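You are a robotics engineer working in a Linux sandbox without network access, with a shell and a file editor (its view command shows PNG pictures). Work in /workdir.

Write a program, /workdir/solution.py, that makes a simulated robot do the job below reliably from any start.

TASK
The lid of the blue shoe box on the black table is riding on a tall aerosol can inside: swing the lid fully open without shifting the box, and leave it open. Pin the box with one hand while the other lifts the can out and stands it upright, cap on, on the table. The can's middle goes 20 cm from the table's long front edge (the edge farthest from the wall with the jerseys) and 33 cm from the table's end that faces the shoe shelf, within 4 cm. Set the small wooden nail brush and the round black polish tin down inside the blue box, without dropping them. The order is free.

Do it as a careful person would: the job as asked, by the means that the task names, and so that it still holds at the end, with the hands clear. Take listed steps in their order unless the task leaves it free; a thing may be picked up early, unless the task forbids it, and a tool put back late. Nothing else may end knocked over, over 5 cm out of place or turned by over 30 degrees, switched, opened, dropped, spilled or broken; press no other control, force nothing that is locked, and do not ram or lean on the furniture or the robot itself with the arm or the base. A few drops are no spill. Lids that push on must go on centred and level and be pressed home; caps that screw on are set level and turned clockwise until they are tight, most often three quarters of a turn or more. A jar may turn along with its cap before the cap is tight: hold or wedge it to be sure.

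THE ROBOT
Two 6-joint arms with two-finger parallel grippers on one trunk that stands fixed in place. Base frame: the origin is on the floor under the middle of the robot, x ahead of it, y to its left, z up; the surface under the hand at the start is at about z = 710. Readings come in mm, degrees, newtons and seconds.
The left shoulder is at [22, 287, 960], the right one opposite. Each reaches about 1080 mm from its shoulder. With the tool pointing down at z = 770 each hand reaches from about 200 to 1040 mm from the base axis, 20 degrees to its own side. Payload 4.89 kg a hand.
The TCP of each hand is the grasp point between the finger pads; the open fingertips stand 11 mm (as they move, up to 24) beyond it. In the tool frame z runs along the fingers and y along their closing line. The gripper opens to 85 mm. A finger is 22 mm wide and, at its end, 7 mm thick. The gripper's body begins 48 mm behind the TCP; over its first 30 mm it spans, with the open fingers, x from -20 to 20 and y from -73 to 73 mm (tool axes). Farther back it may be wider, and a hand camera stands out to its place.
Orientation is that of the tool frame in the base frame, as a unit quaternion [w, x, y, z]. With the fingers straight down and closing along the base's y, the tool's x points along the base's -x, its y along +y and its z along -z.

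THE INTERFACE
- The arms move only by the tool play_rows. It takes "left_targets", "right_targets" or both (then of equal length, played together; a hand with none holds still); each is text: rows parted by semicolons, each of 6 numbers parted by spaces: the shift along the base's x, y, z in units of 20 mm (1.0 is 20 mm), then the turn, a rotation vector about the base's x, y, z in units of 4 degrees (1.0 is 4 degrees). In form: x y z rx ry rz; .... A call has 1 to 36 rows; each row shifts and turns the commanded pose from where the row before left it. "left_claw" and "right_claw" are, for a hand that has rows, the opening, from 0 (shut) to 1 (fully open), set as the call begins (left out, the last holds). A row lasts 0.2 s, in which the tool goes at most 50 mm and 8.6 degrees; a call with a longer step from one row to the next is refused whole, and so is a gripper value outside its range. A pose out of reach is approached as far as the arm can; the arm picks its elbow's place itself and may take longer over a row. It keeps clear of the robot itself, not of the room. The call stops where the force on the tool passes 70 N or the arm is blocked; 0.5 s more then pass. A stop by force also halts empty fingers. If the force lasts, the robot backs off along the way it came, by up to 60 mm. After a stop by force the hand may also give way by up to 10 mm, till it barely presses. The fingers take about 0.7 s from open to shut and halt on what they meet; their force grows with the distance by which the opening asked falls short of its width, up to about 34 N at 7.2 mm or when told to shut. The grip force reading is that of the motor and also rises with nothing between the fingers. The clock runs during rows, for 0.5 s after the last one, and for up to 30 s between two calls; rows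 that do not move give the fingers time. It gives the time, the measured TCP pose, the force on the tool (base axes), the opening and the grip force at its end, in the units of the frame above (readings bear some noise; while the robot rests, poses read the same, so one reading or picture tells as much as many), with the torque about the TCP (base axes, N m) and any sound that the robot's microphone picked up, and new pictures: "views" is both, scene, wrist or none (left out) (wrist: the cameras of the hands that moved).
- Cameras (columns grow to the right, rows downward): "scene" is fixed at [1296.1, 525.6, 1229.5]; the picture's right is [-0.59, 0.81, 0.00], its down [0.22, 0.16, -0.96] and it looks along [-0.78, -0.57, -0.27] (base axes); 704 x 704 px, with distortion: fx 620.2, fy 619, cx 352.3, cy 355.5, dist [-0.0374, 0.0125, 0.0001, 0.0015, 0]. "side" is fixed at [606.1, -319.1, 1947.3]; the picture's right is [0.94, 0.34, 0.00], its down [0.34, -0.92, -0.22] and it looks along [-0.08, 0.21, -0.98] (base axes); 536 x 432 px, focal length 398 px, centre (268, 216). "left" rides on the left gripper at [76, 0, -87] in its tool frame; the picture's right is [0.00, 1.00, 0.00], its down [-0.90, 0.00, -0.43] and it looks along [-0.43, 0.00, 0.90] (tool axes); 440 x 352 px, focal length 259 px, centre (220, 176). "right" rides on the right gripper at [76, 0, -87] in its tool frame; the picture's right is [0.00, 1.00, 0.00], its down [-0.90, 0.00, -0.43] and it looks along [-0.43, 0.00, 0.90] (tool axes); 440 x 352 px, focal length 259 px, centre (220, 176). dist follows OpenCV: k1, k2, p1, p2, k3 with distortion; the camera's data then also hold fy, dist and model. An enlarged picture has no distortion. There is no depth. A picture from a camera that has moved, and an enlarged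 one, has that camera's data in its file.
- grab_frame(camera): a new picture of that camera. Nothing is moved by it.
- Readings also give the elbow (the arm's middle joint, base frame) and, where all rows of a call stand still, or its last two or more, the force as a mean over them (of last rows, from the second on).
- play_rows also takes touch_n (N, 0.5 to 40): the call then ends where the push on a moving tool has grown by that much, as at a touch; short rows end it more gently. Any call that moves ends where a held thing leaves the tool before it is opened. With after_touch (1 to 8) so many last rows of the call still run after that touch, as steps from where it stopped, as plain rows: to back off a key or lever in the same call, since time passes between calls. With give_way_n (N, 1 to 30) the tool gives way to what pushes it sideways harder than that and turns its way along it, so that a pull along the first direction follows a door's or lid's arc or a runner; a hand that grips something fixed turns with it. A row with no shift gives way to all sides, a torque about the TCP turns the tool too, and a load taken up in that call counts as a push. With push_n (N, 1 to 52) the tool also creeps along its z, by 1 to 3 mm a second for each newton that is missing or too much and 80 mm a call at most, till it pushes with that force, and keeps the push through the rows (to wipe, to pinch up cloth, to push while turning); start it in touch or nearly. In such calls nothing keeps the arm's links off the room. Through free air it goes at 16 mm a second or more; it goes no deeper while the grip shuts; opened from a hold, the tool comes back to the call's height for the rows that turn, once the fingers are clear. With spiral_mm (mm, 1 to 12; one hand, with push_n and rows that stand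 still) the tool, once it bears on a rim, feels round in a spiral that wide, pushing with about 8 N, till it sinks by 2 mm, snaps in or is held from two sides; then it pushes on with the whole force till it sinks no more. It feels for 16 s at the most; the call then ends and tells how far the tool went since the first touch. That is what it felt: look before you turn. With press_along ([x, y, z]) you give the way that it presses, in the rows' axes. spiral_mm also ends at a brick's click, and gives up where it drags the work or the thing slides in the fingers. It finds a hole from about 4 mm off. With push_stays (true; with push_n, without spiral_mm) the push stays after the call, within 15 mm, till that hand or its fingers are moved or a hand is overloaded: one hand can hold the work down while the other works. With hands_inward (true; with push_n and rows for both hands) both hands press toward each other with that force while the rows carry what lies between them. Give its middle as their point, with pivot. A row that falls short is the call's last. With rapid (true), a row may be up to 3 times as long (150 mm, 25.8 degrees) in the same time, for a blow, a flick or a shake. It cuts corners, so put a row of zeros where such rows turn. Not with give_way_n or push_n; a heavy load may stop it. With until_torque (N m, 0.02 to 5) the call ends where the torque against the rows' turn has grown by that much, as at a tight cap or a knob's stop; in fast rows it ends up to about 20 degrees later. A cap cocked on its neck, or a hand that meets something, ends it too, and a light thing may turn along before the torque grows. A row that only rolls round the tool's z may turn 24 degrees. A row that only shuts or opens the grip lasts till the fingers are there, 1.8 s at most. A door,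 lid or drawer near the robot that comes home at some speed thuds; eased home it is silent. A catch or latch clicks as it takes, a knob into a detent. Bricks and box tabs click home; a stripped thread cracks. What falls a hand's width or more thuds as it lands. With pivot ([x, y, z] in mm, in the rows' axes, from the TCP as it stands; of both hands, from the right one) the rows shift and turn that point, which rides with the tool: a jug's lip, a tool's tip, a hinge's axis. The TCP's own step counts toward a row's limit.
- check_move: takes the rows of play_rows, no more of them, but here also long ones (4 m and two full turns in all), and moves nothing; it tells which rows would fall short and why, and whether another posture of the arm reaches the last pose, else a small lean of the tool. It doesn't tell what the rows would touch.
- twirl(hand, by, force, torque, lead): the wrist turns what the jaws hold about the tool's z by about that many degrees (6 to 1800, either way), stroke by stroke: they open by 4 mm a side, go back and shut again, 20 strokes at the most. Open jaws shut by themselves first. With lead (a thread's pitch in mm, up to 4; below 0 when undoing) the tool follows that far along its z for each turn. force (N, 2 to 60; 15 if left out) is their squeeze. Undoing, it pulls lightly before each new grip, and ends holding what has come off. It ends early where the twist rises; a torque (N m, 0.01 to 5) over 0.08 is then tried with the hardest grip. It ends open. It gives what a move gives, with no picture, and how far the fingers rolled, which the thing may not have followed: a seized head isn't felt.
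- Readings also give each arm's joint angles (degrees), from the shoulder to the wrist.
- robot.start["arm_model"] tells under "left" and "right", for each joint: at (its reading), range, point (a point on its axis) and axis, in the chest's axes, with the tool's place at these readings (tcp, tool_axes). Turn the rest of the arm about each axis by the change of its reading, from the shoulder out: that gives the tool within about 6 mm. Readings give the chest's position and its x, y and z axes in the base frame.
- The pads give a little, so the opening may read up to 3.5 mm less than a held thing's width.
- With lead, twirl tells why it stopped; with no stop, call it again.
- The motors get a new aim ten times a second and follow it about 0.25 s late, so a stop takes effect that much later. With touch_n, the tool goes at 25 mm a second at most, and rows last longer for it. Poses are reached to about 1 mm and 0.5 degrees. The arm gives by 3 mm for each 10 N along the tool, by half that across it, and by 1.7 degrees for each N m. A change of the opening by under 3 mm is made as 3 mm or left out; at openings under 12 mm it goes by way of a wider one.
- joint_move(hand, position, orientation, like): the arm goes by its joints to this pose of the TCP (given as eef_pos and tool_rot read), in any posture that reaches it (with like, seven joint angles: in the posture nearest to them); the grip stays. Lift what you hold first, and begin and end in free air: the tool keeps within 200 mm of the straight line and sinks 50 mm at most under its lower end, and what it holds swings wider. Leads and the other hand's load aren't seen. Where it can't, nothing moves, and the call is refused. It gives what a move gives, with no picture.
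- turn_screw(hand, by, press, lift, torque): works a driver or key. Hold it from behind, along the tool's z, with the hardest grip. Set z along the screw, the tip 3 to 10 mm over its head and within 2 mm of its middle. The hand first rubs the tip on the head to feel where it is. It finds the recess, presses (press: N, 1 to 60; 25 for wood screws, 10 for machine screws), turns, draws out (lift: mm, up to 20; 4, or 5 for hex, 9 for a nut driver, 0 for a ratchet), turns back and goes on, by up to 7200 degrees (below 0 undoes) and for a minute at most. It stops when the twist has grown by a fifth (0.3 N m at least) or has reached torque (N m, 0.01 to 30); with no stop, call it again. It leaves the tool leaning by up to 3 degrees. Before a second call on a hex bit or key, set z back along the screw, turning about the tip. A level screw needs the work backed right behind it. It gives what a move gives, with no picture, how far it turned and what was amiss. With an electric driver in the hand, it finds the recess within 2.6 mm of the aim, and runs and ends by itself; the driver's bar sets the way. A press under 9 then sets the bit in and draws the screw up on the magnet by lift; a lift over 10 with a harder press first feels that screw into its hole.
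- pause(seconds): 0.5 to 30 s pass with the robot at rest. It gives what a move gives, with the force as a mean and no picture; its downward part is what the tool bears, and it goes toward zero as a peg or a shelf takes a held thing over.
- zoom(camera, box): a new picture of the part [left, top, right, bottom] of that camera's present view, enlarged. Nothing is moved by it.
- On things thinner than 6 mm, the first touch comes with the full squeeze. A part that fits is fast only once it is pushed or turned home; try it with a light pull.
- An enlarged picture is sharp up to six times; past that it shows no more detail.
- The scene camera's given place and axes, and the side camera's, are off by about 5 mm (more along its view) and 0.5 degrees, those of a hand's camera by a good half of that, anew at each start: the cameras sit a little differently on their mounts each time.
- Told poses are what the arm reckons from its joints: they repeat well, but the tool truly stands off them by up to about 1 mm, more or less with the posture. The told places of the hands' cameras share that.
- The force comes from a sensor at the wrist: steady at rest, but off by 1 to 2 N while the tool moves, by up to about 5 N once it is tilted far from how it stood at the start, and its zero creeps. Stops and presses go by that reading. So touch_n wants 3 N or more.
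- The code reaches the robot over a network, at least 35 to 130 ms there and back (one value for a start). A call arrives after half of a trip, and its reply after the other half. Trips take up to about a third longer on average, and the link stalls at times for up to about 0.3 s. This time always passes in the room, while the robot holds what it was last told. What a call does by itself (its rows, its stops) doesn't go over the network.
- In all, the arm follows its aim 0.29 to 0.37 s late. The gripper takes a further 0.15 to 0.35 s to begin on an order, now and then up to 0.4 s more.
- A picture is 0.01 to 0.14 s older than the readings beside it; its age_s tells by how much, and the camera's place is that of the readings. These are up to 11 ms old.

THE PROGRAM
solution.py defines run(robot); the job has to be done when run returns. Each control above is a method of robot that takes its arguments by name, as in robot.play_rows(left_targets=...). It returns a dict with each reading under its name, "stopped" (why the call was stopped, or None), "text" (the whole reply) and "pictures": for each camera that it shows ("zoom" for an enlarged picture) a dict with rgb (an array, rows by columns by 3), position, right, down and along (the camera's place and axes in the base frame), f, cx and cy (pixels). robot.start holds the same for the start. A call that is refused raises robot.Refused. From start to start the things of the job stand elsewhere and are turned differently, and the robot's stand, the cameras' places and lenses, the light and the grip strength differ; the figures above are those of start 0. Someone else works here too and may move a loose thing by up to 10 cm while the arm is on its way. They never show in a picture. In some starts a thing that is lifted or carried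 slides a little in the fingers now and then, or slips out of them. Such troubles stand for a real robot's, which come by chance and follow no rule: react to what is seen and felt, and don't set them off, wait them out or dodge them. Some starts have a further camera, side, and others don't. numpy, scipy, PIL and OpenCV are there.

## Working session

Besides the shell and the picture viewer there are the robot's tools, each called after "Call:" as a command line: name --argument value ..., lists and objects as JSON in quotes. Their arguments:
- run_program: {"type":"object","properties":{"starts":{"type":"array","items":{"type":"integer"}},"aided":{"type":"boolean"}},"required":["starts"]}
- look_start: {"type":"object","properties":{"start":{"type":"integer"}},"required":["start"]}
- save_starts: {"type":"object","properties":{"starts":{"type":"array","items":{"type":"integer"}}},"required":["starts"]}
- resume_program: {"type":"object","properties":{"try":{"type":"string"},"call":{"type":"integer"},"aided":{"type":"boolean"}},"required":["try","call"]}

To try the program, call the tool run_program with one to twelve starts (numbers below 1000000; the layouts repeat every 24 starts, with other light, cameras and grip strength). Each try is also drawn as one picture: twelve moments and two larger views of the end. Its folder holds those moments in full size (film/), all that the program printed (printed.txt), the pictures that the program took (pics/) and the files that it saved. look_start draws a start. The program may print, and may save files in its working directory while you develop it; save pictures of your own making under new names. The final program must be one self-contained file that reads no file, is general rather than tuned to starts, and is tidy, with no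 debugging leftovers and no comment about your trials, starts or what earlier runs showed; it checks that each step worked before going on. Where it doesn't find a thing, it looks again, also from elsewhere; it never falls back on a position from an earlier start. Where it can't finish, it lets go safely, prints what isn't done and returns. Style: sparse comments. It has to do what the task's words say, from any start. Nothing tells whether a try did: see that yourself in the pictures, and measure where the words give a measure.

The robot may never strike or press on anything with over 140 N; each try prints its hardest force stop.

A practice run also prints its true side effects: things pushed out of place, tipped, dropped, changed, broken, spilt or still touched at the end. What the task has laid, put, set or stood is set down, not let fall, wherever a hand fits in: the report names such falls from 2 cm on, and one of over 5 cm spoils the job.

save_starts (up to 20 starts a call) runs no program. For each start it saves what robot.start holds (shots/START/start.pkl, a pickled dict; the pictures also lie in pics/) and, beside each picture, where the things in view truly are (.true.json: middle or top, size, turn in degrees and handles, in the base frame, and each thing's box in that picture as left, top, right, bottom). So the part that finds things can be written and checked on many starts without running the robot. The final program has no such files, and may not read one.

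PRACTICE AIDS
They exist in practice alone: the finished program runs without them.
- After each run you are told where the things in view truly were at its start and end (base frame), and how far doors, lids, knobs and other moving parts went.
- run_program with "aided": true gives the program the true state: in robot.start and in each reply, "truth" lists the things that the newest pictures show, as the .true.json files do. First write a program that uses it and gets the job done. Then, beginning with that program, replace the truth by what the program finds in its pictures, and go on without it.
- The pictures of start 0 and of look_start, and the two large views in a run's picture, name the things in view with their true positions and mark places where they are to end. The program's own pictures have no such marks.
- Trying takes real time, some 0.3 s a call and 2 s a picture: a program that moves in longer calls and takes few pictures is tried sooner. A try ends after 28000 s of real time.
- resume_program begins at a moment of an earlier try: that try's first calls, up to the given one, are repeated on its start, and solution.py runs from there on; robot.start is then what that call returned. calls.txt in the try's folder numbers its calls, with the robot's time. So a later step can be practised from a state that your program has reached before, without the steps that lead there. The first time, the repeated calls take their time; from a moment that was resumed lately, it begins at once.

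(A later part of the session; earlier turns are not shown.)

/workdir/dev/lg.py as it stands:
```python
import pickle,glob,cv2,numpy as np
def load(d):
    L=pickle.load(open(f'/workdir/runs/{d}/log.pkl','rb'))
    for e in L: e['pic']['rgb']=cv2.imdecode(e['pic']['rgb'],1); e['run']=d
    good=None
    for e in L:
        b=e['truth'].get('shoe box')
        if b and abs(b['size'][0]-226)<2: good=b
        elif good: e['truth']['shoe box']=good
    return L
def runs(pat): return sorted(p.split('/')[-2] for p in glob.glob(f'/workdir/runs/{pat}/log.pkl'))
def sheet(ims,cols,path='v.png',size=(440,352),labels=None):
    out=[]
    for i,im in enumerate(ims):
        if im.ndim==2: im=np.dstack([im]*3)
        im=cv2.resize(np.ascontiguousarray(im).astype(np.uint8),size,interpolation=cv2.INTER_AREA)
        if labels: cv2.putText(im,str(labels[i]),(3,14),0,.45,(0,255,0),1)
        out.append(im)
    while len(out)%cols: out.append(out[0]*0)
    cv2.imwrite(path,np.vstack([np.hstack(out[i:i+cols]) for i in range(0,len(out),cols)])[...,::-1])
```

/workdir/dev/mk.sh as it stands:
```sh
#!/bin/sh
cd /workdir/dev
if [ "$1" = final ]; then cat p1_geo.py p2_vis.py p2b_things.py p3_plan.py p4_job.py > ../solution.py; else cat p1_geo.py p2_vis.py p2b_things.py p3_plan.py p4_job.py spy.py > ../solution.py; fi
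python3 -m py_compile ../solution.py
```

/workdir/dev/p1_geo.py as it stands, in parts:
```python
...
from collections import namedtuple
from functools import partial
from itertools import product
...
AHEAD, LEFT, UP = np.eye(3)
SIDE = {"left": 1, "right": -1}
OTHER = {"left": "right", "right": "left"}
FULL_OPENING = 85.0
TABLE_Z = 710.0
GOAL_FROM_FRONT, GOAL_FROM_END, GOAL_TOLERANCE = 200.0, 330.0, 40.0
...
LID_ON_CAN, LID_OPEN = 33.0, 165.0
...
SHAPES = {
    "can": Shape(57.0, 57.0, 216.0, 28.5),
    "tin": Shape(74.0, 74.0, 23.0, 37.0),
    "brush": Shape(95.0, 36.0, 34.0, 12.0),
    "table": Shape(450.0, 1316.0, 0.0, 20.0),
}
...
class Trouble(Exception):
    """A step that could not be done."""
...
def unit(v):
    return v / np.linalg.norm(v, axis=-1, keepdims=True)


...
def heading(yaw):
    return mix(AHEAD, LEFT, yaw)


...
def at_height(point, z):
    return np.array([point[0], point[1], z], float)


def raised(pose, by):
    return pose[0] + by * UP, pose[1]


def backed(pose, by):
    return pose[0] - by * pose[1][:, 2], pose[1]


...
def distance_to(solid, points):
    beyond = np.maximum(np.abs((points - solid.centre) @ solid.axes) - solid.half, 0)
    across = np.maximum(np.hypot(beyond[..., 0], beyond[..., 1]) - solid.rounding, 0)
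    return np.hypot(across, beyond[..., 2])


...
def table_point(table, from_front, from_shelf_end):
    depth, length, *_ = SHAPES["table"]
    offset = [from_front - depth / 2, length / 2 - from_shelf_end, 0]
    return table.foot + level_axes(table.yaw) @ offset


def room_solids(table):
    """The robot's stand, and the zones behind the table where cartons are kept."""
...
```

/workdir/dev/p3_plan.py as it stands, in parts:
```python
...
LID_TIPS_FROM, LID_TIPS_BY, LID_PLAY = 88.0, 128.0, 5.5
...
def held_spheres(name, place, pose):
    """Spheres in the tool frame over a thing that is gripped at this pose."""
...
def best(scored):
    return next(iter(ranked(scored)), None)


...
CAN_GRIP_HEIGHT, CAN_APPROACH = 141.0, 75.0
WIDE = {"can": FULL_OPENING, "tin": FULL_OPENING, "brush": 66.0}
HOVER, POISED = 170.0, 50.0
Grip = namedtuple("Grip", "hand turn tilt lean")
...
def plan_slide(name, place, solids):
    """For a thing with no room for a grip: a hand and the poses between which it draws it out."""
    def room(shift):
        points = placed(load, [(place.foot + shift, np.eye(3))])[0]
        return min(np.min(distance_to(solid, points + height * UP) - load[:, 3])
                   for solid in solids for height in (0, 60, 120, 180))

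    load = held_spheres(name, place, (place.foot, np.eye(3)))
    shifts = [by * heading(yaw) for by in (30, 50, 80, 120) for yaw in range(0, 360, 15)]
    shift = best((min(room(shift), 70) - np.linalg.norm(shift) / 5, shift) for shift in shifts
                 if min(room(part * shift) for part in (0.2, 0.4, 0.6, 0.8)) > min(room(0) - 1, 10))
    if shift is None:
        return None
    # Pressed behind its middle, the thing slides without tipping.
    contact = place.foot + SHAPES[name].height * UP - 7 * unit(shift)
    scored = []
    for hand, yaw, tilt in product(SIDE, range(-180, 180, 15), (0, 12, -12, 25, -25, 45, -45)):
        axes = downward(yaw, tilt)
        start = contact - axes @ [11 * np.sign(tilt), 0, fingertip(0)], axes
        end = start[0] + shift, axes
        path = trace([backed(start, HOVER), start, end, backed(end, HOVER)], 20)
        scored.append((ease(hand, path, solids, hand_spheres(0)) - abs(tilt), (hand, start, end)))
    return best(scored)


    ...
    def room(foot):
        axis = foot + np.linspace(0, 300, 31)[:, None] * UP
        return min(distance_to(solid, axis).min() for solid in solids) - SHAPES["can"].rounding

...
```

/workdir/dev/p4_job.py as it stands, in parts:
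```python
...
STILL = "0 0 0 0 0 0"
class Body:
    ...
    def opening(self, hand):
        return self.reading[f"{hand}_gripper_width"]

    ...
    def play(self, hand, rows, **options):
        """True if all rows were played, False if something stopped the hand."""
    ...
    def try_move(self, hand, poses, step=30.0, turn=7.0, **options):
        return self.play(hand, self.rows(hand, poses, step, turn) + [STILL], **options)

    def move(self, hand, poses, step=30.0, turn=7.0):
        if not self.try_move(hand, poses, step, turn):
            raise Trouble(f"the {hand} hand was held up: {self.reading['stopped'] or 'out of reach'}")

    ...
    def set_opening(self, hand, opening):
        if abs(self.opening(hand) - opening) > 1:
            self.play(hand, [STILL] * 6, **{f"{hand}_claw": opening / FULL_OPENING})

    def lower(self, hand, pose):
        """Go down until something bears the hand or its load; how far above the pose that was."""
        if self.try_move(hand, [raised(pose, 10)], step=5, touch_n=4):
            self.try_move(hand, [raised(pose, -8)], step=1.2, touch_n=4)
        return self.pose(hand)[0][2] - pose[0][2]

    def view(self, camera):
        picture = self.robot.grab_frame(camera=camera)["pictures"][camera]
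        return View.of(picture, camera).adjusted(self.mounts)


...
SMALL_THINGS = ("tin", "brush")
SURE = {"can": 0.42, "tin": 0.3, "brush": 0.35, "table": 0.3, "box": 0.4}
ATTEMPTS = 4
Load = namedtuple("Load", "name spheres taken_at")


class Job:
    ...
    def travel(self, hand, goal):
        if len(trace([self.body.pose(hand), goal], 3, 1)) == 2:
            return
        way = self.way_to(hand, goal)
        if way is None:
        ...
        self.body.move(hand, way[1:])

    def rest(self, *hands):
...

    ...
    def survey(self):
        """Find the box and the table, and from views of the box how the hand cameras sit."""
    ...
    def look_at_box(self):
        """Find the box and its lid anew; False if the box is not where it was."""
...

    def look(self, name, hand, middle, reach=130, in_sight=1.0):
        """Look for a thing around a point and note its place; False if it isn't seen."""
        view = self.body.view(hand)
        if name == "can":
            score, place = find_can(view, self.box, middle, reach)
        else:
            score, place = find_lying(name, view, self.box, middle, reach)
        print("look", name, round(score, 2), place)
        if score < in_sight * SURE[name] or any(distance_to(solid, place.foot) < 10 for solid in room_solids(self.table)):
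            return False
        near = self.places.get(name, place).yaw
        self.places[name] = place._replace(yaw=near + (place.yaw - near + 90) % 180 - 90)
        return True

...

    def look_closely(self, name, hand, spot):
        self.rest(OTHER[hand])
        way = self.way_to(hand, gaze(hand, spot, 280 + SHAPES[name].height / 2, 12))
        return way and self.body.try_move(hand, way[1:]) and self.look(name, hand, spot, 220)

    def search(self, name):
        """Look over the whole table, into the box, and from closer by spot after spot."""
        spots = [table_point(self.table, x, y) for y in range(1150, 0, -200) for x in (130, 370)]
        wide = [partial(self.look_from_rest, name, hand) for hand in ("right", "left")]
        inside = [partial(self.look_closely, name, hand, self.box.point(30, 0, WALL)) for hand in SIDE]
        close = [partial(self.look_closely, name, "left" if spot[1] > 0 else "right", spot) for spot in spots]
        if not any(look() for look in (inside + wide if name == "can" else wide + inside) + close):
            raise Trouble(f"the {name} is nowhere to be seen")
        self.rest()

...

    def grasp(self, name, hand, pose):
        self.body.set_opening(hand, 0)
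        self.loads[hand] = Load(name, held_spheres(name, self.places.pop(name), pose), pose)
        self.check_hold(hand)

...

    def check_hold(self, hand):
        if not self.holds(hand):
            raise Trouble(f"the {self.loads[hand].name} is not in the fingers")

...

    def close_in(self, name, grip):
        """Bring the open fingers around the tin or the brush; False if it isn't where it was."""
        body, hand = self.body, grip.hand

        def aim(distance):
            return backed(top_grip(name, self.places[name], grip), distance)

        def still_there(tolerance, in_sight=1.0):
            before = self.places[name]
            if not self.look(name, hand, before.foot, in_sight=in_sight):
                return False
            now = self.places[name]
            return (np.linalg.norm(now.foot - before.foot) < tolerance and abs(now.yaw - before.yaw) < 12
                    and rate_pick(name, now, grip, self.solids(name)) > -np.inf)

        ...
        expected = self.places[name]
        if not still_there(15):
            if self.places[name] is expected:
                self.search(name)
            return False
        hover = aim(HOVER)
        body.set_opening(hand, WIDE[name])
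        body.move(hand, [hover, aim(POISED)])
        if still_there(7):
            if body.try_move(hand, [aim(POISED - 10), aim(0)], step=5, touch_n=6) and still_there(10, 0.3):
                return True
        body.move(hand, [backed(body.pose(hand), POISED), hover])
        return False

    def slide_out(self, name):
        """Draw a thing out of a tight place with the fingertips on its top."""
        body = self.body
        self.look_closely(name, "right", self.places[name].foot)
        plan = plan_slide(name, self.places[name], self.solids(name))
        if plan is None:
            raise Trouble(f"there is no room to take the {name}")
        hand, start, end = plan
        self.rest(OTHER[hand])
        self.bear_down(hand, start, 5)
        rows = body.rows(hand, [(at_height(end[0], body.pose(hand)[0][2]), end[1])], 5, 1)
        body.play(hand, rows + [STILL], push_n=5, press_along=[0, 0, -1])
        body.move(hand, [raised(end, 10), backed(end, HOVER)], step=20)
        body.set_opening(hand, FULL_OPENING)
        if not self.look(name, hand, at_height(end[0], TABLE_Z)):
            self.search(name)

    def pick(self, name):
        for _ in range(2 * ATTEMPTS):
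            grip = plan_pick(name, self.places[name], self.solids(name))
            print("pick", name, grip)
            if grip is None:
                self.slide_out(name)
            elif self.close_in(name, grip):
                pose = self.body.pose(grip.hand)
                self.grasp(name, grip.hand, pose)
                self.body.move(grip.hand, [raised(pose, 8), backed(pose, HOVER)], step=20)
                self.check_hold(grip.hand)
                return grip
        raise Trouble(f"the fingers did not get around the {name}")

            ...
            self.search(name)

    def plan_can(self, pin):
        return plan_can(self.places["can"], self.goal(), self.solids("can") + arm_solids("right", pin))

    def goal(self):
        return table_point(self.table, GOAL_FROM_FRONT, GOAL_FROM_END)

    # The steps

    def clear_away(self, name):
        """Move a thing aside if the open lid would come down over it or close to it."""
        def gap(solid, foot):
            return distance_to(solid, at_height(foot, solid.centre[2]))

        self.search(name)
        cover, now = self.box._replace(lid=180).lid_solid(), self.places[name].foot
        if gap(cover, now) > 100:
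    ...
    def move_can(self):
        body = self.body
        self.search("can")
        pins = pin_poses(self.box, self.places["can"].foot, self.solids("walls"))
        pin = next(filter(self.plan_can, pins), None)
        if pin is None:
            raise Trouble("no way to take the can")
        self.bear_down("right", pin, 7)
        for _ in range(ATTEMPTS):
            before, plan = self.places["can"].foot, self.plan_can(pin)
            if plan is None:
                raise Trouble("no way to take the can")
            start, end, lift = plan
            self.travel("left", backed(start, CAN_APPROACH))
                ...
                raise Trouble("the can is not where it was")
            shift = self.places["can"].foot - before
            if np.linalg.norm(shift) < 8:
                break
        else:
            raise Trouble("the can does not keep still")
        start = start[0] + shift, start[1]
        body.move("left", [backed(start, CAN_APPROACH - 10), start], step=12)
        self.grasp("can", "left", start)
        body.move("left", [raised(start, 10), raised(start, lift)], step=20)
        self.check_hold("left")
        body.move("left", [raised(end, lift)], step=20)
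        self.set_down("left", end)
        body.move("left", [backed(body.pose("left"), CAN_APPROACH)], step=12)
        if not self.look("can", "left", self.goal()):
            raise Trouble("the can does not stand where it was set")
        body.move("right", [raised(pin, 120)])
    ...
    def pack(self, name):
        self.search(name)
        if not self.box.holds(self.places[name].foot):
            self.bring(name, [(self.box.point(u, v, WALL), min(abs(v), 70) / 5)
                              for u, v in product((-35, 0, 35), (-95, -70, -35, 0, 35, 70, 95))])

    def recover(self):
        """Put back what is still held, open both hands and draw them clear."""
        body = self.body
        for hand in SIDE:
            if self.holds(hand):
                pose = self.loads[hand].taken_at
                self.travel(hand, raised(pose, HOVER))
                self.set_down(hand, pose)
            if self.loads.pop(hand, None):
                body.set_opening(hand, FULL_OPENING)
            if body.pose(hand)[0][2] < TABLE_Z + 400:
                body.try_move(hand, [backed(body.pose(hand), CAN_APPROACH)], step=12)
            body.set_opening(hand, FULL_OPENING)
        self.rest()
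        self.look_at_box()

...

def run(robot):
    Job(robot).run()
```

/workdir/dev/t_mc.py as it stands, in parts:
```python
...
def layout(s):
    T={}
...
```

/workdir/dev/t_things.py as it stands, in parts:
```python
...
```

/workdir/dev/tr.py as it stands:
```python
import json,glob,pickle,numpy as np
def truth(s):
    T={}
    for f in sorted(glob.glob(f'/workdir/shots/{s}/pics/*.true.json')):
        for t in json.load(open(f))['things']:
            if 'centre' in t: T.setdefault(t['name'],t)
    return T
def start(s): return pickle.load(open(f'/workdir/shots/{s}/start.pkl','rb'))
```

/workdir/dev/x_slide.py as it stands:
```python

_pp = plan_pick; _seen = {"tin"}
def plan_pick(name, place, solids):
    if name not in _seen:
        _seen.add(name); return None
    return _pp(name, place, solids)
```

```bash
cd /workdir; grep -n -B1 ">> look" runs/014_start22/trace.txt | grep -v '^--' | cut -c1-150; cat dev/t_mc.py
```

```text
23-20 t=44.9 grab_frame open_lid>clear_away>search>look_from_rest>look r [400.2, -359.2, 1280.1] F[0.2, 0.3, -0.2] w85.2 ['right'] 
24:   >> look tin 0.29 Place(foot=array([ 723. , -350.7,  710. ]), yaw=0)
25-21 t=44.9 grab_frame open_lid>clear_away>search>look_from_rest>look l [398.9, 359.8, 1280.4] F[-0.2, 1.0, 0.0] w85.2 ['left'] 
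26:   >> look tin 0.02 Place(foot=array([874.3, 318.7, 710. ]), yaw=0)
28-23 t=52.3 grab_frame open_lid>clear_away>search>look_closely>look l [667.0, 61.4, 997.6] F[-0.5, 0.6, 0.7] w85.2 ['left'] 
29:   >> look tin 0.0 Place(foot=array([ 492.5, -183.1,  710. ]), yaw=0)
32-26 t=62.3 grab_frame open_lid>clear_away>search>look_closely>look r [670.9, -2.9, 997.7] F[0.4, -0.3, 0.4] w85.2 ['right'] 
33:   >> look tin 0.0 Place(foot=array([ 492.5, -196.4,  710. ]), yaw=0)
35-28 t=67.4 grab_frame open_lid>clear_away>search>look_closely>look r [429.7, -481.7, 995.8] F[0.5, 0.0, -0.3] w85.2 ['right'] 
36:   >> look tin 0.01 Place(foot=array([ 700. , -360.5,  710. ]), yaw=0)
38-30 t=70.5 grab_frame open_lid>clear_away>search>look_closely>look r [669.4, -485.7, 994.6] F[0.4, -0.2, 0.1] w85.2 ['right'] 
39:   >> look tin 0.85 Place(foot=array([ 719.7, -353.3,  710. ]), yaw=0)
41-32 t=75.0 grab_frame open_lid>clear_away>search>look_from_rest>look r [398.7, -360.1, 1279.8] F[0.5, 0.2, -0.1] w85.2 ['right'] 
42:   >> look brush 0.44 Place(foot=array([ 807., -252.,  710.]), yaw=105.0)
55-43 t=110.3 grab_frame move_can>search>look_closely>look l [649.3, 71.2, 1091.8] F[-0.5, 0.3, 0.6] w85.2 ['left'] 
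56:   >> look can 0.95 Place(foot=array([757.1,  28.6, 713. ]), yaw=0)
66-52 t=137.5 grab_frame move_can>look l [790.0, 82.9, 895.0] F[0.4, 0.1, 0.6] w85.2 ['left'] 
67:   >> look can 0.69 Place(foot=array([756.3,  30.2, 713. ]), yaw=0)
77-61 t=164.0 grab_frame move_can>look l [590.5, 383.5, 891.4] F[1.2, 0.8, -0.2] w85.2 ['left'] 
78:   >> look can 0.74 Place(foot=array([559.4, 328.4, 710. ]), yaw=0)
83-66 t=178.1 grab_frame pack>search>look_from_rest>look r [401.1, -358.8, 1280.2] F[0.7, 0.0, 0.0] w85.2 ['right'] 
84:   >> look tin 0.08 Place(foot=array([ 722.3, -350.6,  710. ]), yaw=0)
85-67 t=178.1 grab_frame pack>search>look_from_rest>look l [400.6, 359.6, 1279.5] F[-0.8, 0.9, -0.1] w85.2 ['left'] 
86:   >> look tin 0.02 Place(foot=array([558.6, 334.1, 710. ]), yaw=0)
88-69 t=183.4 grab_frame pack>search>look_closely>look l [667.1, 60.2, 998.2] F[-0.6, 0.3, 0.8] w85.2 ['left'] 
89:   >> look tin 0.01 Place(foot=array([865.6, 215.9, 710. ]), yaw=0)
92-72 t=193.4 grab_frame pack>search>look_closely>look r [669.4, -4.2, 997.6] F[0.3, -0.8, 0.2] w85.2 ['right'] 
93:   >> look tin 0.0 Place(foot=array([564.5, 175.9, 710. ]), yaw=0)
95-74 t=198.4 grab_frame pack>search>look_closely>look r [429.5, -481.5, 995.9] F[1.2, 0.3, 0.6] w85.2 ['right'] 
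96:   >> look tin 0.01 Place(foot=array([ 700. , -359.8,  710. ]), yaw=0)
98-76 t=201.5 grab_frame pack>search>look_closely>look r [669.0, -485.6, 995.4] F[0.7, 0.0, 0.3] w85.2 ['right'] 
99:   >> look tin 0.85 Place(foot=array([ 719. , -353.3,  710. ]), yaw=0)
103-79 t=211.1 grab_frame pack>bring>pick>close_in>still_there>look r [719.4, -351.9, 898.2] F[0.5, 0.2, 0.1] w85.2 ['right'] 
104:   >> look tin 0.86 Place(foot=array([ 719. , -353.3,  710. ]), yaw=0)
106-81 t=213.1 grab_frame pack>bring>pick>close_in>still_there>look r [718.9, -353.6, 779.0] F[0.4, -0.3, 0.2] w85.2 ['right'] 
107:   >> look tin 0.77 Place(foot=array([ 718.4, -354. ,  710. ]), yaw=0)
109-83 t=216.4 grab_frame pack>bring>pick>close_in>still_there>look r [718.3, -354.0, 728.4] F[1.0, -0.4, 0.6] w85.2 ['right'] 
110:   >> look tin 0.36 Place(foot=array([ 717.1, -354. ,  710. ]), yaw=0)
119-91 t=241.0 grab_frame pack>bring>look r [686.8, -37.9, 901.6] F[0.3, -0.1, 0.1] w85.2 ['right'] 
120:   >> look tin 0.83 Place(foot=array([684.2, -39.9, 713. ]), yaw=0)
122-93 t=246.4 grab_frame pack>search>look_from_rest>look r [400.5, -360.0, 1278.6] F[1.3, 0.2, 0.8] w85.2 ['right'] 
123:   >> look brush 0.43 Place(foot=array([ 808.3, -253.2,  710. ]), yaw=98.5)
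126-95 t=254.0 grab_frame pack>bring>pick>slide_out>look_closely>look r [747.9, -266.9, 1000.5] F[0.5, -0.3, 0.5] w85.2 ['right'] 
127:   >> look brush 0.59 Place(foot=array([ 805.6, -254.5,  710. ]), yaw=108.0)
138-105 t=278.7 grab_frame pack>bring>pick>slide_out>look r [782.0, -254.2, 936.9] F[0.6, 0.1, 0.4] w85.2 ['right'] 
139:   >> look brush 0.7 Place(foot=array([ 777.2, -251.8,  710. ]), yaw=108.5)
142-107 t=286.6 grab_frame pack>bring>pick>close_in>still_there>look r [776.9, -251.4, 906.0] F[0.3, -0.3, 0.1] w85.2 ['right'] 
143:   >> look brush 0.71 Place(foot=array([ 782.5, -255.2,  710. ]), yaw=108.0)
146-110 t=291.8 grab_frame pack>bring>pick>close_in>still_there>look r [782.6, -255.4, 786.7] F[0.4, -0.5, 0.1] w66.0 ['right'] 
147:   >> look brush 0.7 Place(foot=array([ 783.8, -256.5,  710. ]), yaw=107.0)
149-112 t=295.5 grab_frame pack>bring>pick>close_in>still_there>look r [783.4, -256.8, 737.2] F[0.5, 0.0, 0.2] w66.0 ['right'] 
150:   >> look brush 0.14 Place(foot=array([ 787.2, -261.8,  710. ]), yaw=117.5)
160-121 t=323.8 grab_frame pack>bring>look r [692.9, 101.6, 909.6] F[0.2, 0.2, 0.0] w85.2 ['right'] 
161:   >> look brush 0.45 Place(foot=array([692.9, 103.2, 713. ]), yaw=61.0)
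166-125 t=330.6 grab_frame look l [400.5, 360.7, 1280.9] F[0.2, 0.3, 0.3] w85.2 ['left'] 
167:   >> look can 0.52 Place(foot=array([558.2, 323.6, 710. ]), yaw=0)
from t_things import *
exec(open('p3_plan.py').read())
rng=np.random.default_rng(int(sys.argv[1]))
def layout(s):
    T={}
    for f in sorted(glob.glob(f'/workdir/shots/{s}/pics/*.true.json')):
        for t in json.load(open(f))['things']:
            if 'centre' in t and (t['name']!='shoe box' or abs(t['size'][0]-226)<2): T.setdefault(t['name'],t)
    b=T['shoe box']; t=T['black table']['centre']
    return ShoeBox(*b['centre'][:2],b['yaw'],33.3),Place(np.array([t[0]-656+225,t[1],710.]),0),{n:tp(T,n) for n in ('tin','brush')}
def gap(solid,foot): return distance_to(solid,at_height(foot,solid.centre[2]))
def rim(name,p):
    L,W,H,r=SHAPES[name]; a=np.arange(0,360,15)[:,None]; d=heading(a)
    return p.foot+10*UP+(np.sign(np.round(d,6))*[L/2-r,W/2-r,0]+r*d)@level_axes(p.yaw).T
def feasible(name,q,S):
    turns = np.arange(-180, 180, 15) if name == "tin" else (0, 180)
    if any(rate_pick(name,q,Grip('right',t,0,0),S)>-np.inf for t in turns): return True
    return plan_pick(name,q,S) is not None
if __name__=='__main__':
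  tot=0;bad=[]
  for s in range(24):
    box,table,P=layout(s)
    for name in P:
        other=[solid_of(n,p) for n,p in P.items() if n!=name]
        staged=gap(box._replace(lid=180).lid_solid(),P[name].foot)<=100
        b=box if staged else box._replace(lid=165)
        S=other+room_solids(table)+b.walls()+[b.lid_solid()]
        k=0
        while k<20:
            q=Place(P[name].foot+rng.uniform(45,100)*heading(rng.uniform(0,360)),P[name].yaw)
            g=[distance_to(x,rim(name,q)).min() for x in S]
            if min(g)<8 or b.holds(q.foot): continue
            k+=1;tot+=1
            ok=feasible(name,q,S)
            for _ in range(2):
                if ok: break
                pl=plan_slide(name,q,S)
                if pl: q=Place(q.foot+pl[2][0]-pl[1][0],q.yaw); ok=feasible(name,q,S); print(s,pl[0],(pl[2][0]-pl[1][0])[:2],round(np.degrees(np.arccos(-pl[1][1][2,2]))),ok,end='; ')
            if not ok: bad.append((s,name,int(np.argmin(g)),int(min(g)),int(gap(box._replace(lid=180).lid_solid(),q.foot))))
  print(tot,len(bad),bad)
```

```bash
cd /workdir/dev; cat > /tmp/a.py <<'E'
import sys; sys.path.insert(0,'/workdir/dev')
from lg import *
L=load('014_start22')
sel=[e for e in L if e['n'] in (20,66,28,110,112,83)]
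ims=[e['pic']['rgb'] for e in sel]
sheet(ims,3,'/workdir/dev/v.png',labels=[e['n'] for e in sel])
E
python3 /tmp/a.py
```

```text
(no output)
```

View /workdir/dev/v.png

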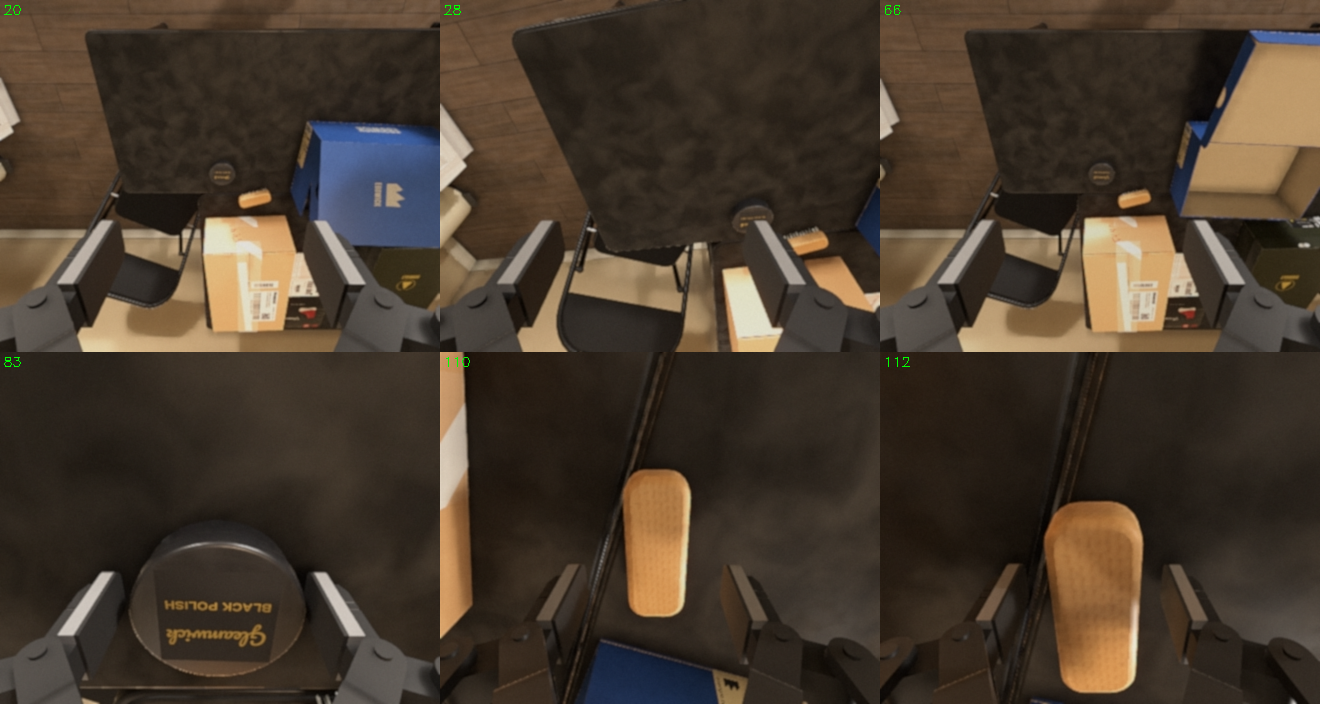

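```bash
cd /workdir/dev
cat > /tmp/a.py <<'E'
import sys; sys.path.insert(0,'/workdir/dev'); sys.argv=['x','0']
from t_mc import *
import pickle
for s in range(24):
    box,table,P=layout(s)
    o=table_point(table,0,0)
    st=pickle.load(open(f'/workdir/shots/{s}/start.pkl','rb'))
    f=[round(st['pictures'][c]['f']) for c in ('left','right')]
    print(s,'corner',o[:2].round(),'box rel',(np.array(box[:2])-o[:2]).round(),round(box.yaw),'tin',(P['tin'].foot-o)[:2].round(),'brush',(P['brush'].foot-o)[:2].round(),round(P['brush'].yaw),f,st['left_eef_pos'],st['right_eef_pos'],st['chest position'])
E
python3 /tmp/a.py; cat t_plan.py
```

```text
0 corner [359. 608.] box rel [ 308. -594.] 109 tin [ 354. -936.] brush [  405. -1053.] -80 [259, 259] [442.9, 170.0, 1241.4] [352.1, -162.9, 1299.8] [-0.0, 0.1, 960.1]
1 corner [359. 608.] box rel [ 254. -638.] 74 tin [  352. -1072.] brush [ 379. -915.] 169 [259, 259] [379.8, 77.1, 1264.6] [508.8, -334.2, 1227.0] [-0.1, 0.1, 959.8]
2 corner [359. 708.] box rel [ 327. -622.] 151 tin [  330. -1062.] brush [ 278. -893.] 145 [259, 259] [506.6, 241.1, 1211.2] [365.0, -132.0, 1267.4] [0.1, -0.0, 960.0]
3 corner [409. 608.] box rel [ 287. -600.] 6 tin [  322. -1052.] brush [ 373. -859.] 61 [259, 259] [363.3, 137.1, 1261.8] [476.6, -294.8, 1263.5] [0.2, -0.0, 960.0]
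4 corner [359. 658.] box rel [ 337. -581.] 79 tin [ 319. -893.] brush [  306. -1073.] -68 [259, 259] [441.4, 174.1, 1222.8] [444.2, -165.2, 1246.9] [0.2, 0.1, 959.9]
5 corner [359. 608.] box rel [ 279. -563.] 14 tin [ 283. -911.] brush [  280. -1073.] 145 [259, 259] [434.8, 190.0, 1229.8] [352.4, -162.9, 1280.8] [0.0, 0.0, 959.8]
6 corner [309. 658.] box rel [ 295. -595.] 174 tin [ 317. -920.] brush [  287. -1036.] 57 [259, 259] [347.6, 172.1, 1285.1] [441.6, -174.4, 1243.4] [-0.1, -0.1, 960.0]
7 corner [409. 708.] box rel [ 301. -560.] 168 tin [  378. -1082.] brush [ 277. -875.] 178 [259, 259] [348.0, 172.0, 1285.3] [447.7, -156.6, 1236.0] [-0.2, -0.0, 960.0]
8 corner [409. 658.] box rel [ 327. -621.] -162 tin [  359. -1035.] brush [ 402. -893.] -149 [259, 259] [365.5, 130.8, 1266.5] [423.4, -213.7, 1273.6] [0.1, 0.1, 959.8]
9 corner [359. 658.] box rel [ 302. -553.] 3 tin [  290. -1010.] brush [ 370. -914.] -158 [259, 259] [496.0, 260.8, 1243.4] [459.3, -118.1, 1207.0] [0.1, 0.1, 960.0]
10 corner [359. 608.] box rel [ 351. -605.] -166 tin [  291. -1013.] brush [  401. -1027.] 91 [259, 259] [513.8, 223.1, 1213.5] [430.0, -200.6, 1272.1] [0.0, 0.0, 960.0]
11 corner [359. 658.] box rel [ 266. -606.] -17 tin [  258. -1026.] brush [ 401. -913.] -88 [259, 259] [489.3, 273.6, 1249.4] [349.8, -167.3, 1278.1] [-0.0, 0.1, 959.9]
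12 corner [409. 658.] box rel [ 278. -619.] -158 tin [ 301. -945.] brush [ 471. -919.] -141 [259, 259] [520.9, 207.6, 1213.8] [454.0, -135.5, 1196.7] [-0.1, -0.0, 960.1]
13 corner [309. 658.] box rel [ 386. -600.] -2 tin [ 409. -842.] brush [ 271. -876.] -169 [259, 259] [418.2, 223.7, 1253.6] [458.2, -121.4, 1221.4] [-0.1, -0.1, 959.9]
14 corner [359. 658.] box rel [ 352. -629.] 172 tin [  326. -1081.] brush [ 490. -909.] 95 [259, 259] [369.4, 118.8, 1276.5] [495.4, -262.4, 1247.9] [-0.1, -0.0, 960.1]
15 corner [409. 658.] box rel [ 354. -690.] 19 tin [  266. -1028.] brush [ 454. -969.] 176 [259, 259] [360.5, 143.9, 1299.9] [486.3, -278.2, 1222.6] [0.0, 0.1, 959.9]
16 corner [359. 658.] box rel [ 331. -587.] 149 tin [  333. -1044.] brush [ 270. -872.] 165 [259, 259] [353.1, 160.6, 1300.7] [439.4, -179.1, 1235.8] [0.0, -0.1, 960.1]
17 corner [359. 608.] box rel [ 263. -569.] 62 tin [ 348. -902.] brush [ 437. -889.] 81 [259, 259] [501.3, 250.9, 1203.7] [511.7, -229.8, 1192.8] [-0.1, 0.1, 960.0]
18 corner [359. 708.] box rel [ 307. -600.] -19 tin [ 302. -942.] brush [ 474. -911.] -97 [259, 259] [510.6, 350.9, 1233.1] [455.2, -134.7, 1196.3] [-0.1, -0.2, 960.0]
19 corner [409. 708.] box rel [ 261. -624.] 57 tin [ 279. -920.] brush [  406. -1087.] 92 [259, 259] [510.9, 230.8, 1226.8] [448.5, -154.9, 1216.6] [0.2, 0.1, 960.0]
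20 corner [359. 658.] box rel [ 289. -618.] 154 tin [  264. -1047.] brush [ 333. -893.] 14 [259, 259] [429.4, 201.4, 1235.6] [428.6, -203.3, 1248.2] [-0.1, 0.1, 960.1]
21 corner [409. 608.] box rel [ 264. -680.] -80 tin [ 286. -989.] brush [ 341. -896.] 28 [259, 259] [377.7, 88.8, 1241.8] [355.7, -157.5, 1277.9] [-0.1, 0.2, 960.0]
22 corner [359. 658.] box rel [ 331. -626.] -3 tin [  364. -1010.] brush [ 452. -910.] -72 [259, 259] [360.5, 144.1, 1269.8] [523.1, -201.1, 1205.0] [-0.0, -0.2, 960.1]
23 corner [359. 658.] box rel [ 317. -691.] -3 tin [ 319. -926.] brush [  362. -1044.] -161 [259, 259] [454.2, 135.6, 1200.2] [495.5, -261.1, 1235.1] [-0.1, -0.2, 960.0]
exec(open('p1_geo.py').read()+open('p3_plan.py').read())
from tr import *
import time
S=hand_spheres(85)
for s in range(24):
    t0=time.time()
    T=truth(s); b=T['shoe box']; box=ShoeBox(*b['centre'][:2],b['yaw'],33.3); t=T['black table']['centre']; corner=(t[0]-656,t[1]+650)
    pl={n:Place(at_height(T[k]['centre'],T[k]['foot_top_z'][0]),T[k]['yaw']) for n,k in (('can','air freshener can'),('tin','sealed tin of shoe polish'),('brush','nail brush'))}
    def sol(box,skip=()): return room_solids(corner)+box.walls()+[box.lid_solid()]+[solid_of(n,p) for n,p in pl.items() if n not in skip]
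    op=box._replace(lid=165)
    o=[]
    for n in ('tin','brush'):
        o+=[n,[(lambda r: r and r[0][0]+'%d/%d/%d'%r[1:])(plan_pick(n,pl[n],sol(x,[n]))) for x in (box,op)]]
    pin=plan_pin(op,pl['can'].foot,room_solids(corner)+[op.lid_solid(),solid_of('can',pl['can'])])
    goal=np.array([corner[0]+200,corner[1]-330,710.])
    ss=sol(op,['can'])+arm_solids('right',pin)
    pc=plan_can(pl['can'],goal,ss)
    o+=['pin',np.round((pin[0]-box.point(0,0,0))@level_axes(box.yaw))[:2], pc and (int(pc[0]),int(pc[1]),np.round(pc[2]-goal)[:2],pc[3])]
    if pc:
        o+=[route('left',rest_pose('left'),backed(can_grip(pl['can'].foot,pc[0]),75),ss+[solid_of('can',pl['can'])],S) is not None, route('left',backed(can_grip(pc[2],pc[1]),75),rest_pose('left'),ss+[solid_of('can',Place(pc[2],0))],S) is not None]
    h,path=lid_swings(box,161,sol(box)[:8]+sol(box)[9:])[0]
    oa=arm_solids(OTHER[h],rest_pose(OTHER[h]))
    o+=[route(h,rest_pose(h),path[0],sol(box)+oa,S) is not None, route(h,path[-1],rest_pose(h),sol(op)+oa,S) is not None, round(clearance(h,path,oa,S))]
    o+=[[round(joint_room(posture(h,[gaze(h,box.point(0,0,120),340,22,r) for r in (-90,0,90)])[0]).min()) for h in SIDE]]
    print(s,*o,round(time.time()-t0,1))
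```

```bash
cd /workdir/dev; cp p4_job.py p4_job_v1.bak; cp p3_plan.py p3_plan_v1.bak; python3 - <<'E'
import re
p=open('p3_plan.py').read()
old=p[p.index('    shifts = [by * heading(yaw) for by in (30, 50, 80, 120)'):p.index('    shift = best((min(room(shift), 70)')]
new='''    # Drawn sideways, the brush would tip and jam.
    yaws = [yaw for yaw in range(0, 360, 15) if name == "tin" or (yaw + 30) % 180 <= 60]
    shifts = [by * heading(place.yaw + yaw) for by, yaw in product((30, 50, 80, 120), yaws)]
'''
p=p.replace(old,new)
p=p.replace('''    # Pressed behind its middle, the thing slides without tipping.
    contact = place.foot + SHAPES[name].height * UP - 7 * unit(shift)
''','''    contact = place.foot + SHAPES[name].height * UP
''')
p=p.replace('HOVER, POISED = 170.0, 50.0','HOVER, POISED, AROUND = 170.0, 50.0, 10.0')
open('p3_plan.py','w').write(p)

j=open('p4_job.py').read()
def swap(a,b,new):
    global j
    i=j.index(a); k=j.index(b,i)
    j=j[:i]+new+j[k:]
swap('    def look(self, name','    def look_closely','''    def look(self, name, hand, middle, reach=130, strictness=1.0):
        """Look for a thing around a point and note its place; False if it isn't seen."""
        find = find_can if name == "can" else partial(find_lying, name)
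        score, place = find(self.body.view(hand), self.box, middle, reach)
        print("look", name, round(score, 2), place)
        free = all(distance_to(solid, place.foot) > 10 for solid in room_solids(self.table))
        if score < strictness * SURE[name] or not free:
            return False
        near = self.places.get(name, place).yaw
        self.places[name] = place._replace(yaw=near + (place.yaw - near + 90) % 180 - 90)
        return True

    def look_from_rest(self, name, hand):
        """Look over the whole table, and more closely at what only might be the thing."""
        self.rest()
        reach = np.array([SHAPES["table"].length / 2 + 40, SHAPES["table"].width / 2])
        look = partial(self.look, name, hand, table_point(self.table, *reach), reach)
        return look() or look(0.1) and self.look_closely(name, hand, self.places.pop(name).foot)

''')
j=j.replace('''            raise Trouble(f"the {name} is nowhere to be seen")
''','''            self.places.pop(name, None)
            raise Trouble(f"the {name} is nowhere to be seen")
''')
swap('    def grasp(','    def check_hold','''    def grasp(self, name, hand):
        body, pose = self.body, self.body.pose(hand)
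        body.set_opening(hand, 0)
        if abs(body.opening(hand) - SHAPES[name].width) > 6:
            body.set_opening(hand, WIDE[name])
            raise Trouble(f"the fingers missed the {name}")
        self.loads[hand] = Load(name, held_spheres(name, self.places.pop(name), pose), pose)

    def holds(self, hand):
        return hand in self.loads and self.body.opening(hand) > 10

''')
j=j.replace('is not in the fingers")','has slipped out of the fingers")')
j=j.replace('def close_in(self, name, grip):','def close_in(self, name, grip, wary):')
j=j.replace('def still_there(tolerance, in_sight=1.0):','def still_there(tolerance, strictness=1.0):').replace('in_sight=in_sight','strictness=strictness')
j=j.replace('''        self.rest(OTHER[hand])
        self.travel(hand, aim(HOVER))
''','''        def sink(*distances):
            return body.try_move(hand, map(aim, distances), step=5, touch_n=6)

        self.rest(OTHER[hand])
        self.travel(hand, aim(HOVER))
''') if False else j
swap('        if still_there(7):','        body.move(hand, [backed(body.pose(hand), POISED), hover])','''        if still_there(7):
            pose, sink = aim(0), partial(body.try_move, hand, step=5, touch_n=6)
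            if (sink([aim(POISED - 10), aim(AROUND)]) and (not wary or still_there(10, 0.3))
                    and sink([pose])):
                return True
''')
j=j.replace('body.play(hand, rows + [STILL], push_n=5, press_along=[0, 0, -1])\n        body.move(hand, [raised(end, 10), backed(end, HOVER)], step=20)',
 'body.play(hand, rows + [STILL], push_n=5, press_along=[0, 0, -1], touch_n=15)\n        end = body.pose(hand)\n        body.move(hand, [raised(end, 10), backed(end, HOVER)], step=20)')
j=j.replace('for _ in range(2 * ATTEMPTS):','for attempt in range(2 * ATTEMPTS):').replace('elif self.close_in(name, grip):','elif self.close_in(name, grip, wary=attempt < 3):')
j=j.replace('self.grasp(name, grip.hand, pose)','self.grasp(name, grip.hand)').replace('self.grasp("can", "left", start)','self.grasp("can", "left")')
j=j.replace('''        self.search("can")
        pins =''','''        self.search("can")
        if self.can_stands():
            return
        pins =''')
j=j.replace('''    # The steps
''','''    def can_stands(self):
        can = self.places.get("can")
        return can is not None and np.linalg.norm(can.foot - self.goal()) < GOAL_TOLERANCE - 6

    def is_packed(self, name):
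        return name in self.places and self.box.holds(self.places[name].foot)

    # The steps
''')
j=j.replace('        if not self.box.holds(self.places[name].foot):\n','        if not self.is_packed(name):\n')
swap('    def recover(','def run(robot)','''    def let_go(self, hand):
        """Set down what the hand still holds, if possible where it was taken, and draw clear."""
        body = self.body
        if self.holds(hand):
            taken_at = self.loads[hand].taken_at
            with suppress(Trouble):
                self.travel(hand, raised(taken_at, HOVER))
            position, axes = body.pose(hand)
            body.lower(hand, (at_height(position, taken_at[0][2]), axes))
        if hand in self.loads:
            body.set_opening(hand, WIDE[self.loads.pop(hand).name])
        if body.pose(hand)[0][2] < TABLE_Z + 400:
            body.try_move(hand, [backed(body.pose(hand), CAN_APPROACH)], step=12)
        body.set_opening(hand, FULL_OPENING)

    def undone(self):
        """What the latest sightings leave to be done, as words and the step that does it."""
        steps = {}
        if self.box is None or self.box.lid < LID_OPEN - 8:
            steps[LID_NOT_OPEN] = self.open_lid
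        if not self.can_stands():
            steps["the can does not stand in its place"] = self.move_can
        for name in SMALL_THINGS:
            if not self.is_packed(name):
                steps[f"the {name} is not in the box"] = partial(self.pack, name)
        return steps

    def see_to(self, words):
        for _ in range(ATTEMPTS):
            if words not in self.undone():
                return
            try:
                self.undone()[words]()
            except self.troubles as trouble:
                print(f"Drawing back, as {trouble}.")
                for hand in SIDE:
                    self.let_go(hand)
                self.rest()
                self.look_at_box()

    def inspect(self):
        self.rest()
        self.look_at_box()
        if self.can_stands() and not self.look("can", "left", self.goal()):
            del self.places["can"]

    def run(self):
        try:
            self.survey()
            for last_round in (False, True):
                for words in self.undone():
                    if words == LID_NOT_OPEN or self.box.lid > LID_TIPS_BY:
                        self.see_to(words)
                self.rest()
                if not last_round:
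                    self.inspect()
        except self.troubles as trouble:
            print(f"Giving up, as {trouble}.")
        for words in self.undone():
            print(f"Not done: {words}.")


''')
j=j.replace('ATTEMPTS = 4\n','ATTEMPTS = 4\nLID_NOT_OPEN = "the lid is not fully open"\n')
open('p4_job.py','w').write(j)
E
diff p4_job_v1.bak p4_job.py | head -150
```

```text
70a71
> LID_NOT_OPEN = "the lid is not fully open"
160c161
<     def look(self, name, hand, middle, reach=130, in_sight=1.0):
---
>     def look(self, name, hand, middle, reach=130, strictness=1.0):
162,166c163,164
<         view = self.body.view(hand)
<         if name == "can":
<             score, place = find_can(view, self.box, middle, reach)
<         else:
<             score, place = find_lying(name, view, self.box, middle, reach)
---
>         find = find_can if name == "can" else partial(find_lying, name)
>         score, place = find(self.body.view(hand), self.box, middle, reach)
168c166,167
<         if score < in_sight * SURE[name] or any(distance_to(solid, place.foot) < 10 for solid in room_solids(self.table)):
---
>         free = all(distance_to(solid, place.foot) > 10 for solid in room_solids(self.table))
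>         if score < strictness * SURE[name] or not free:
174a174
>         """Look over the whole table, and more closely at what only might be the thing."""
177c177,178
<         return self.look(name, hand, table_point(self.table, *reach), reach)
---
>         look = partial(self.look, name, hand, table_point(self.table, *reach), reach)
>         return look() or look(0.1) and self.look_closely(name, hand, self.places.pop(name).foot)
190a192
>             self.places.pop(name, None)
196,197c198,203
<     def grasp(self, name, hand, pose):
<         self.body.set_opening(hand, 0)
---
>     def grasp(self, name, hand):
>         body, pose = self.body, self.body.pose(hand)
>         body.set_opening(hand, 0)
>         if abs(body.opening(hand) - SHAPES[name].width) > 6:
>             body.set_opening(hand, WIDE[name])
>             raise Trouble(f"the fingers missed the {name}")
199d204
<         self.check_hold(hand)
202c207
<         return hand in self.loads and abs(self.body.opening(hand) - SHAPES[self.loads[hand].name].width) < 6
---
>         return hand in self.loads and self.body.opening(hand) > 10
206c211
<             raise Trouble(f"the {self.loads[hand].name} is not in the fingers")
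---
>             raise Trouble(f"the {self.loads[hand].name} has slipped out of the fingers")
230c235
<     def close_in(self, name, grip):
---
>     def close_in(self, name, grip, wary):
237c242
<         def still_there(tolerance, in_sight=1.0):
---
>         def still_there(tolerance, strictness=1.0):
239c244
<             if not self.look(name, hand, before.foot, in_sight=in_sight):
---
>             if not self.look(name, hand, before.foot, strictness=strictness):
256c261,263
<             if body.try_move(hand, [aim(POISED - 10), aim(0)], step=5, touch_n=6) and still_there(10, 0.3):
---
>             pose, sink = aim(0), partial(body.try_move, hand, step=5, touch_n=6)
>             if (sink([aim(POISED - 10), aim(AROUND)]) and (not wary or still_there(10, 0.3))
>                     and sink([pose])):
272c279,280
<         body.play(hand, rows + [STILL], push_n=5, press_along=[0, 0, -1])
---
>         body.play(hand, rows + [STILL], push_n=5, press_along=[0, 0, -1], touch_n=15)
>         end = body.pose(hand)
279c287
<         for _ in range(2 * ATTEMPTS):
---
>         for attempt in range(2 * ATTEMPTS):
284c292
<             elif self.close_in(name, grip):
---
>             elif self.close_in(name, grip, wary=attempt < 3):
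286c294
<                 self.grasp(name, grip.hand, pose)
---
>                 self.grasp(name, grip.hand)
312a321,327
>     def can_stands(self):
>         can = self.places.get("can")
>         return can is not None and np.linalg.norm(can.foot - self.goal()) < GOAL_TOLERANCE - 6
> 
>     def is_packed(self, name):
>         return name in self.places and self.box.holds(self.places[name].foot)
> 
350a366,367
>         if self.can_stands():
>             return
371c388
<         self.grasp("can", "left", start)
---
>         self.grasp("can", "left")
384c401
<         if not self.box.holds(self.places[name].foot):
---
>         if not self.is_packed(name):
388,389c405,406
<     def recover(self):
<         """Put back what is still held, open both hands and draw them clear."""
---
>     def let_go(self, hand):
>         """Set down what the hand still holds, if possible where it was taken, and draw clear."""
391,402c408,418
<         for hand in SIDE:
<             if self.holds(hand):
<                 pose = self.loads[hand].taken_at
<                 self.travel(hand, raised(pose, HOVER))
<                 self.set_down(hand, pose)
<             if self.loads.pop(hand, None):
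<                 body.set_opening(hand, FULL_OPENING)
<             if body.pose(hand)[0][2] < TABLE_Z + 400:
<                 body.try_move(hand, [backed(body.pose(hand), CAN_APPROACH)], step=12)
<             body.set_opening(hand, FULL_OPENING)
<         self.rest()
<         self.look_at_box()
---
>         if self.holds(hand):
>             taken_at = self.loads[hand].taken_at
>             with suppress(Trouble):
>                 self.travel(hand, raised(taken_at, HOVER))
>             position, axes = body.pose(hand)
>             body.lower(hand, (at_height(position, taken_at[0][2]), axes))
>         if hand in self.loads:
>             body.set_opening(hand, WIDE[self.loads.pop(hand).name])
>         if body.pose(hand)[0][2] < TABLE_Z + 400:
>             body.try_move(hand, [backed(body.pose(hand), CAN_APPROACH)], step=12)
>         body.set_opening(hand, FULL_OPENING)
407,410c423,425
<         if self.box.lid < LID_OPEN - 8:
<             steps["the lid is not fully open"] = self.open_lid
<         can = self.places.get("can")
<         if can is None or np.linalg.norm(can.foot - self.goal()) > GOAL_TOLERANCE - 8:
---
>         if self.box is None or self.box.lid < LID_OPEN - 8:
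>             steps[LID_NOT_OPEN] = self.open_lid
>         if not self.can_stands():
413c428
<             if name not in self.places or not self.box.holds(self.places[name].foot):
---
>             if not self.is_packed(name):
417,428c432,445
<     def run(self):
<         self.survey()
```

```bash
cd /workdir/dev; python3 - <<'E'
j=open('p4_job.py').read()
def swap(a,b,new):
    global j
    i=j.index(a); k=j.index(b,i)
    j=j[:i]+new+j[k:]
swap('    def inspect(','        except self.troubles as trouble:\n            print(f"Giving','''    def work(self):
        for words in self.undone():
            if words == LID_NOT_OPEN or self.box.lid > LID_TIPS_BY:
                self.see_to(words)
        self.rest()

    def inspect(self):
        self.look_at_box()
        if self.can_stands() and not self.look("can", "left", self.goal()):
            del self.places["can"]

    def run(self):
        try:
            self.survey()
            self.work()
            self.inspect()
            self.work()
''')
open('p4_job.py','w').write(j)
g=open('p1_geo.py').read()
if 'suppress' not in g: g=g.replace('from functools import partial','from contextlib import suppress\nfrom functools import partial')
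open('p1_geo.py','w').write(g)
E
./mk.sh; sed -i 's/_seen = {"tin"}/_seen = set()/' x_slide.py; cat x_slide.py >> ../solution.py; nproc; tail -40 p4_job.py
```

```text
2
        return steps

    def see_to(self, words):
        for _ in range(ATTEMPTS):
            if words not in self.undone():
                return
            try:
                self.undone()[words]()
            except self.troubles as trouble:
                print(f"Drawing back, as {trouble}.")
                for hand in SIDE:
                    self.let_go(hand)
                self.rest()
                self.look_at_box()

    def work(self):
        for words in self.undone():
            if words == LID_NOT_OPEN or self.box.lid > LID_TIPS_BY:
                self.see_to(words)
        self.rest()

    def inspect(self):
        self.look_at_box()
        if self.can_stands() and not self.look("can", "left", self.goal()):
            del self.places["can"]

    def run(self):
        try:
            self.survey()
            self.work()
            self.inspect()
            self.work()
        except self.troubles as trouble:
            print(f"Giving up, as {trouble}.")
        for words in self.undone():
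            print(f"Not done: {words}.")


def run(robot):
    Job(robot).run()
```

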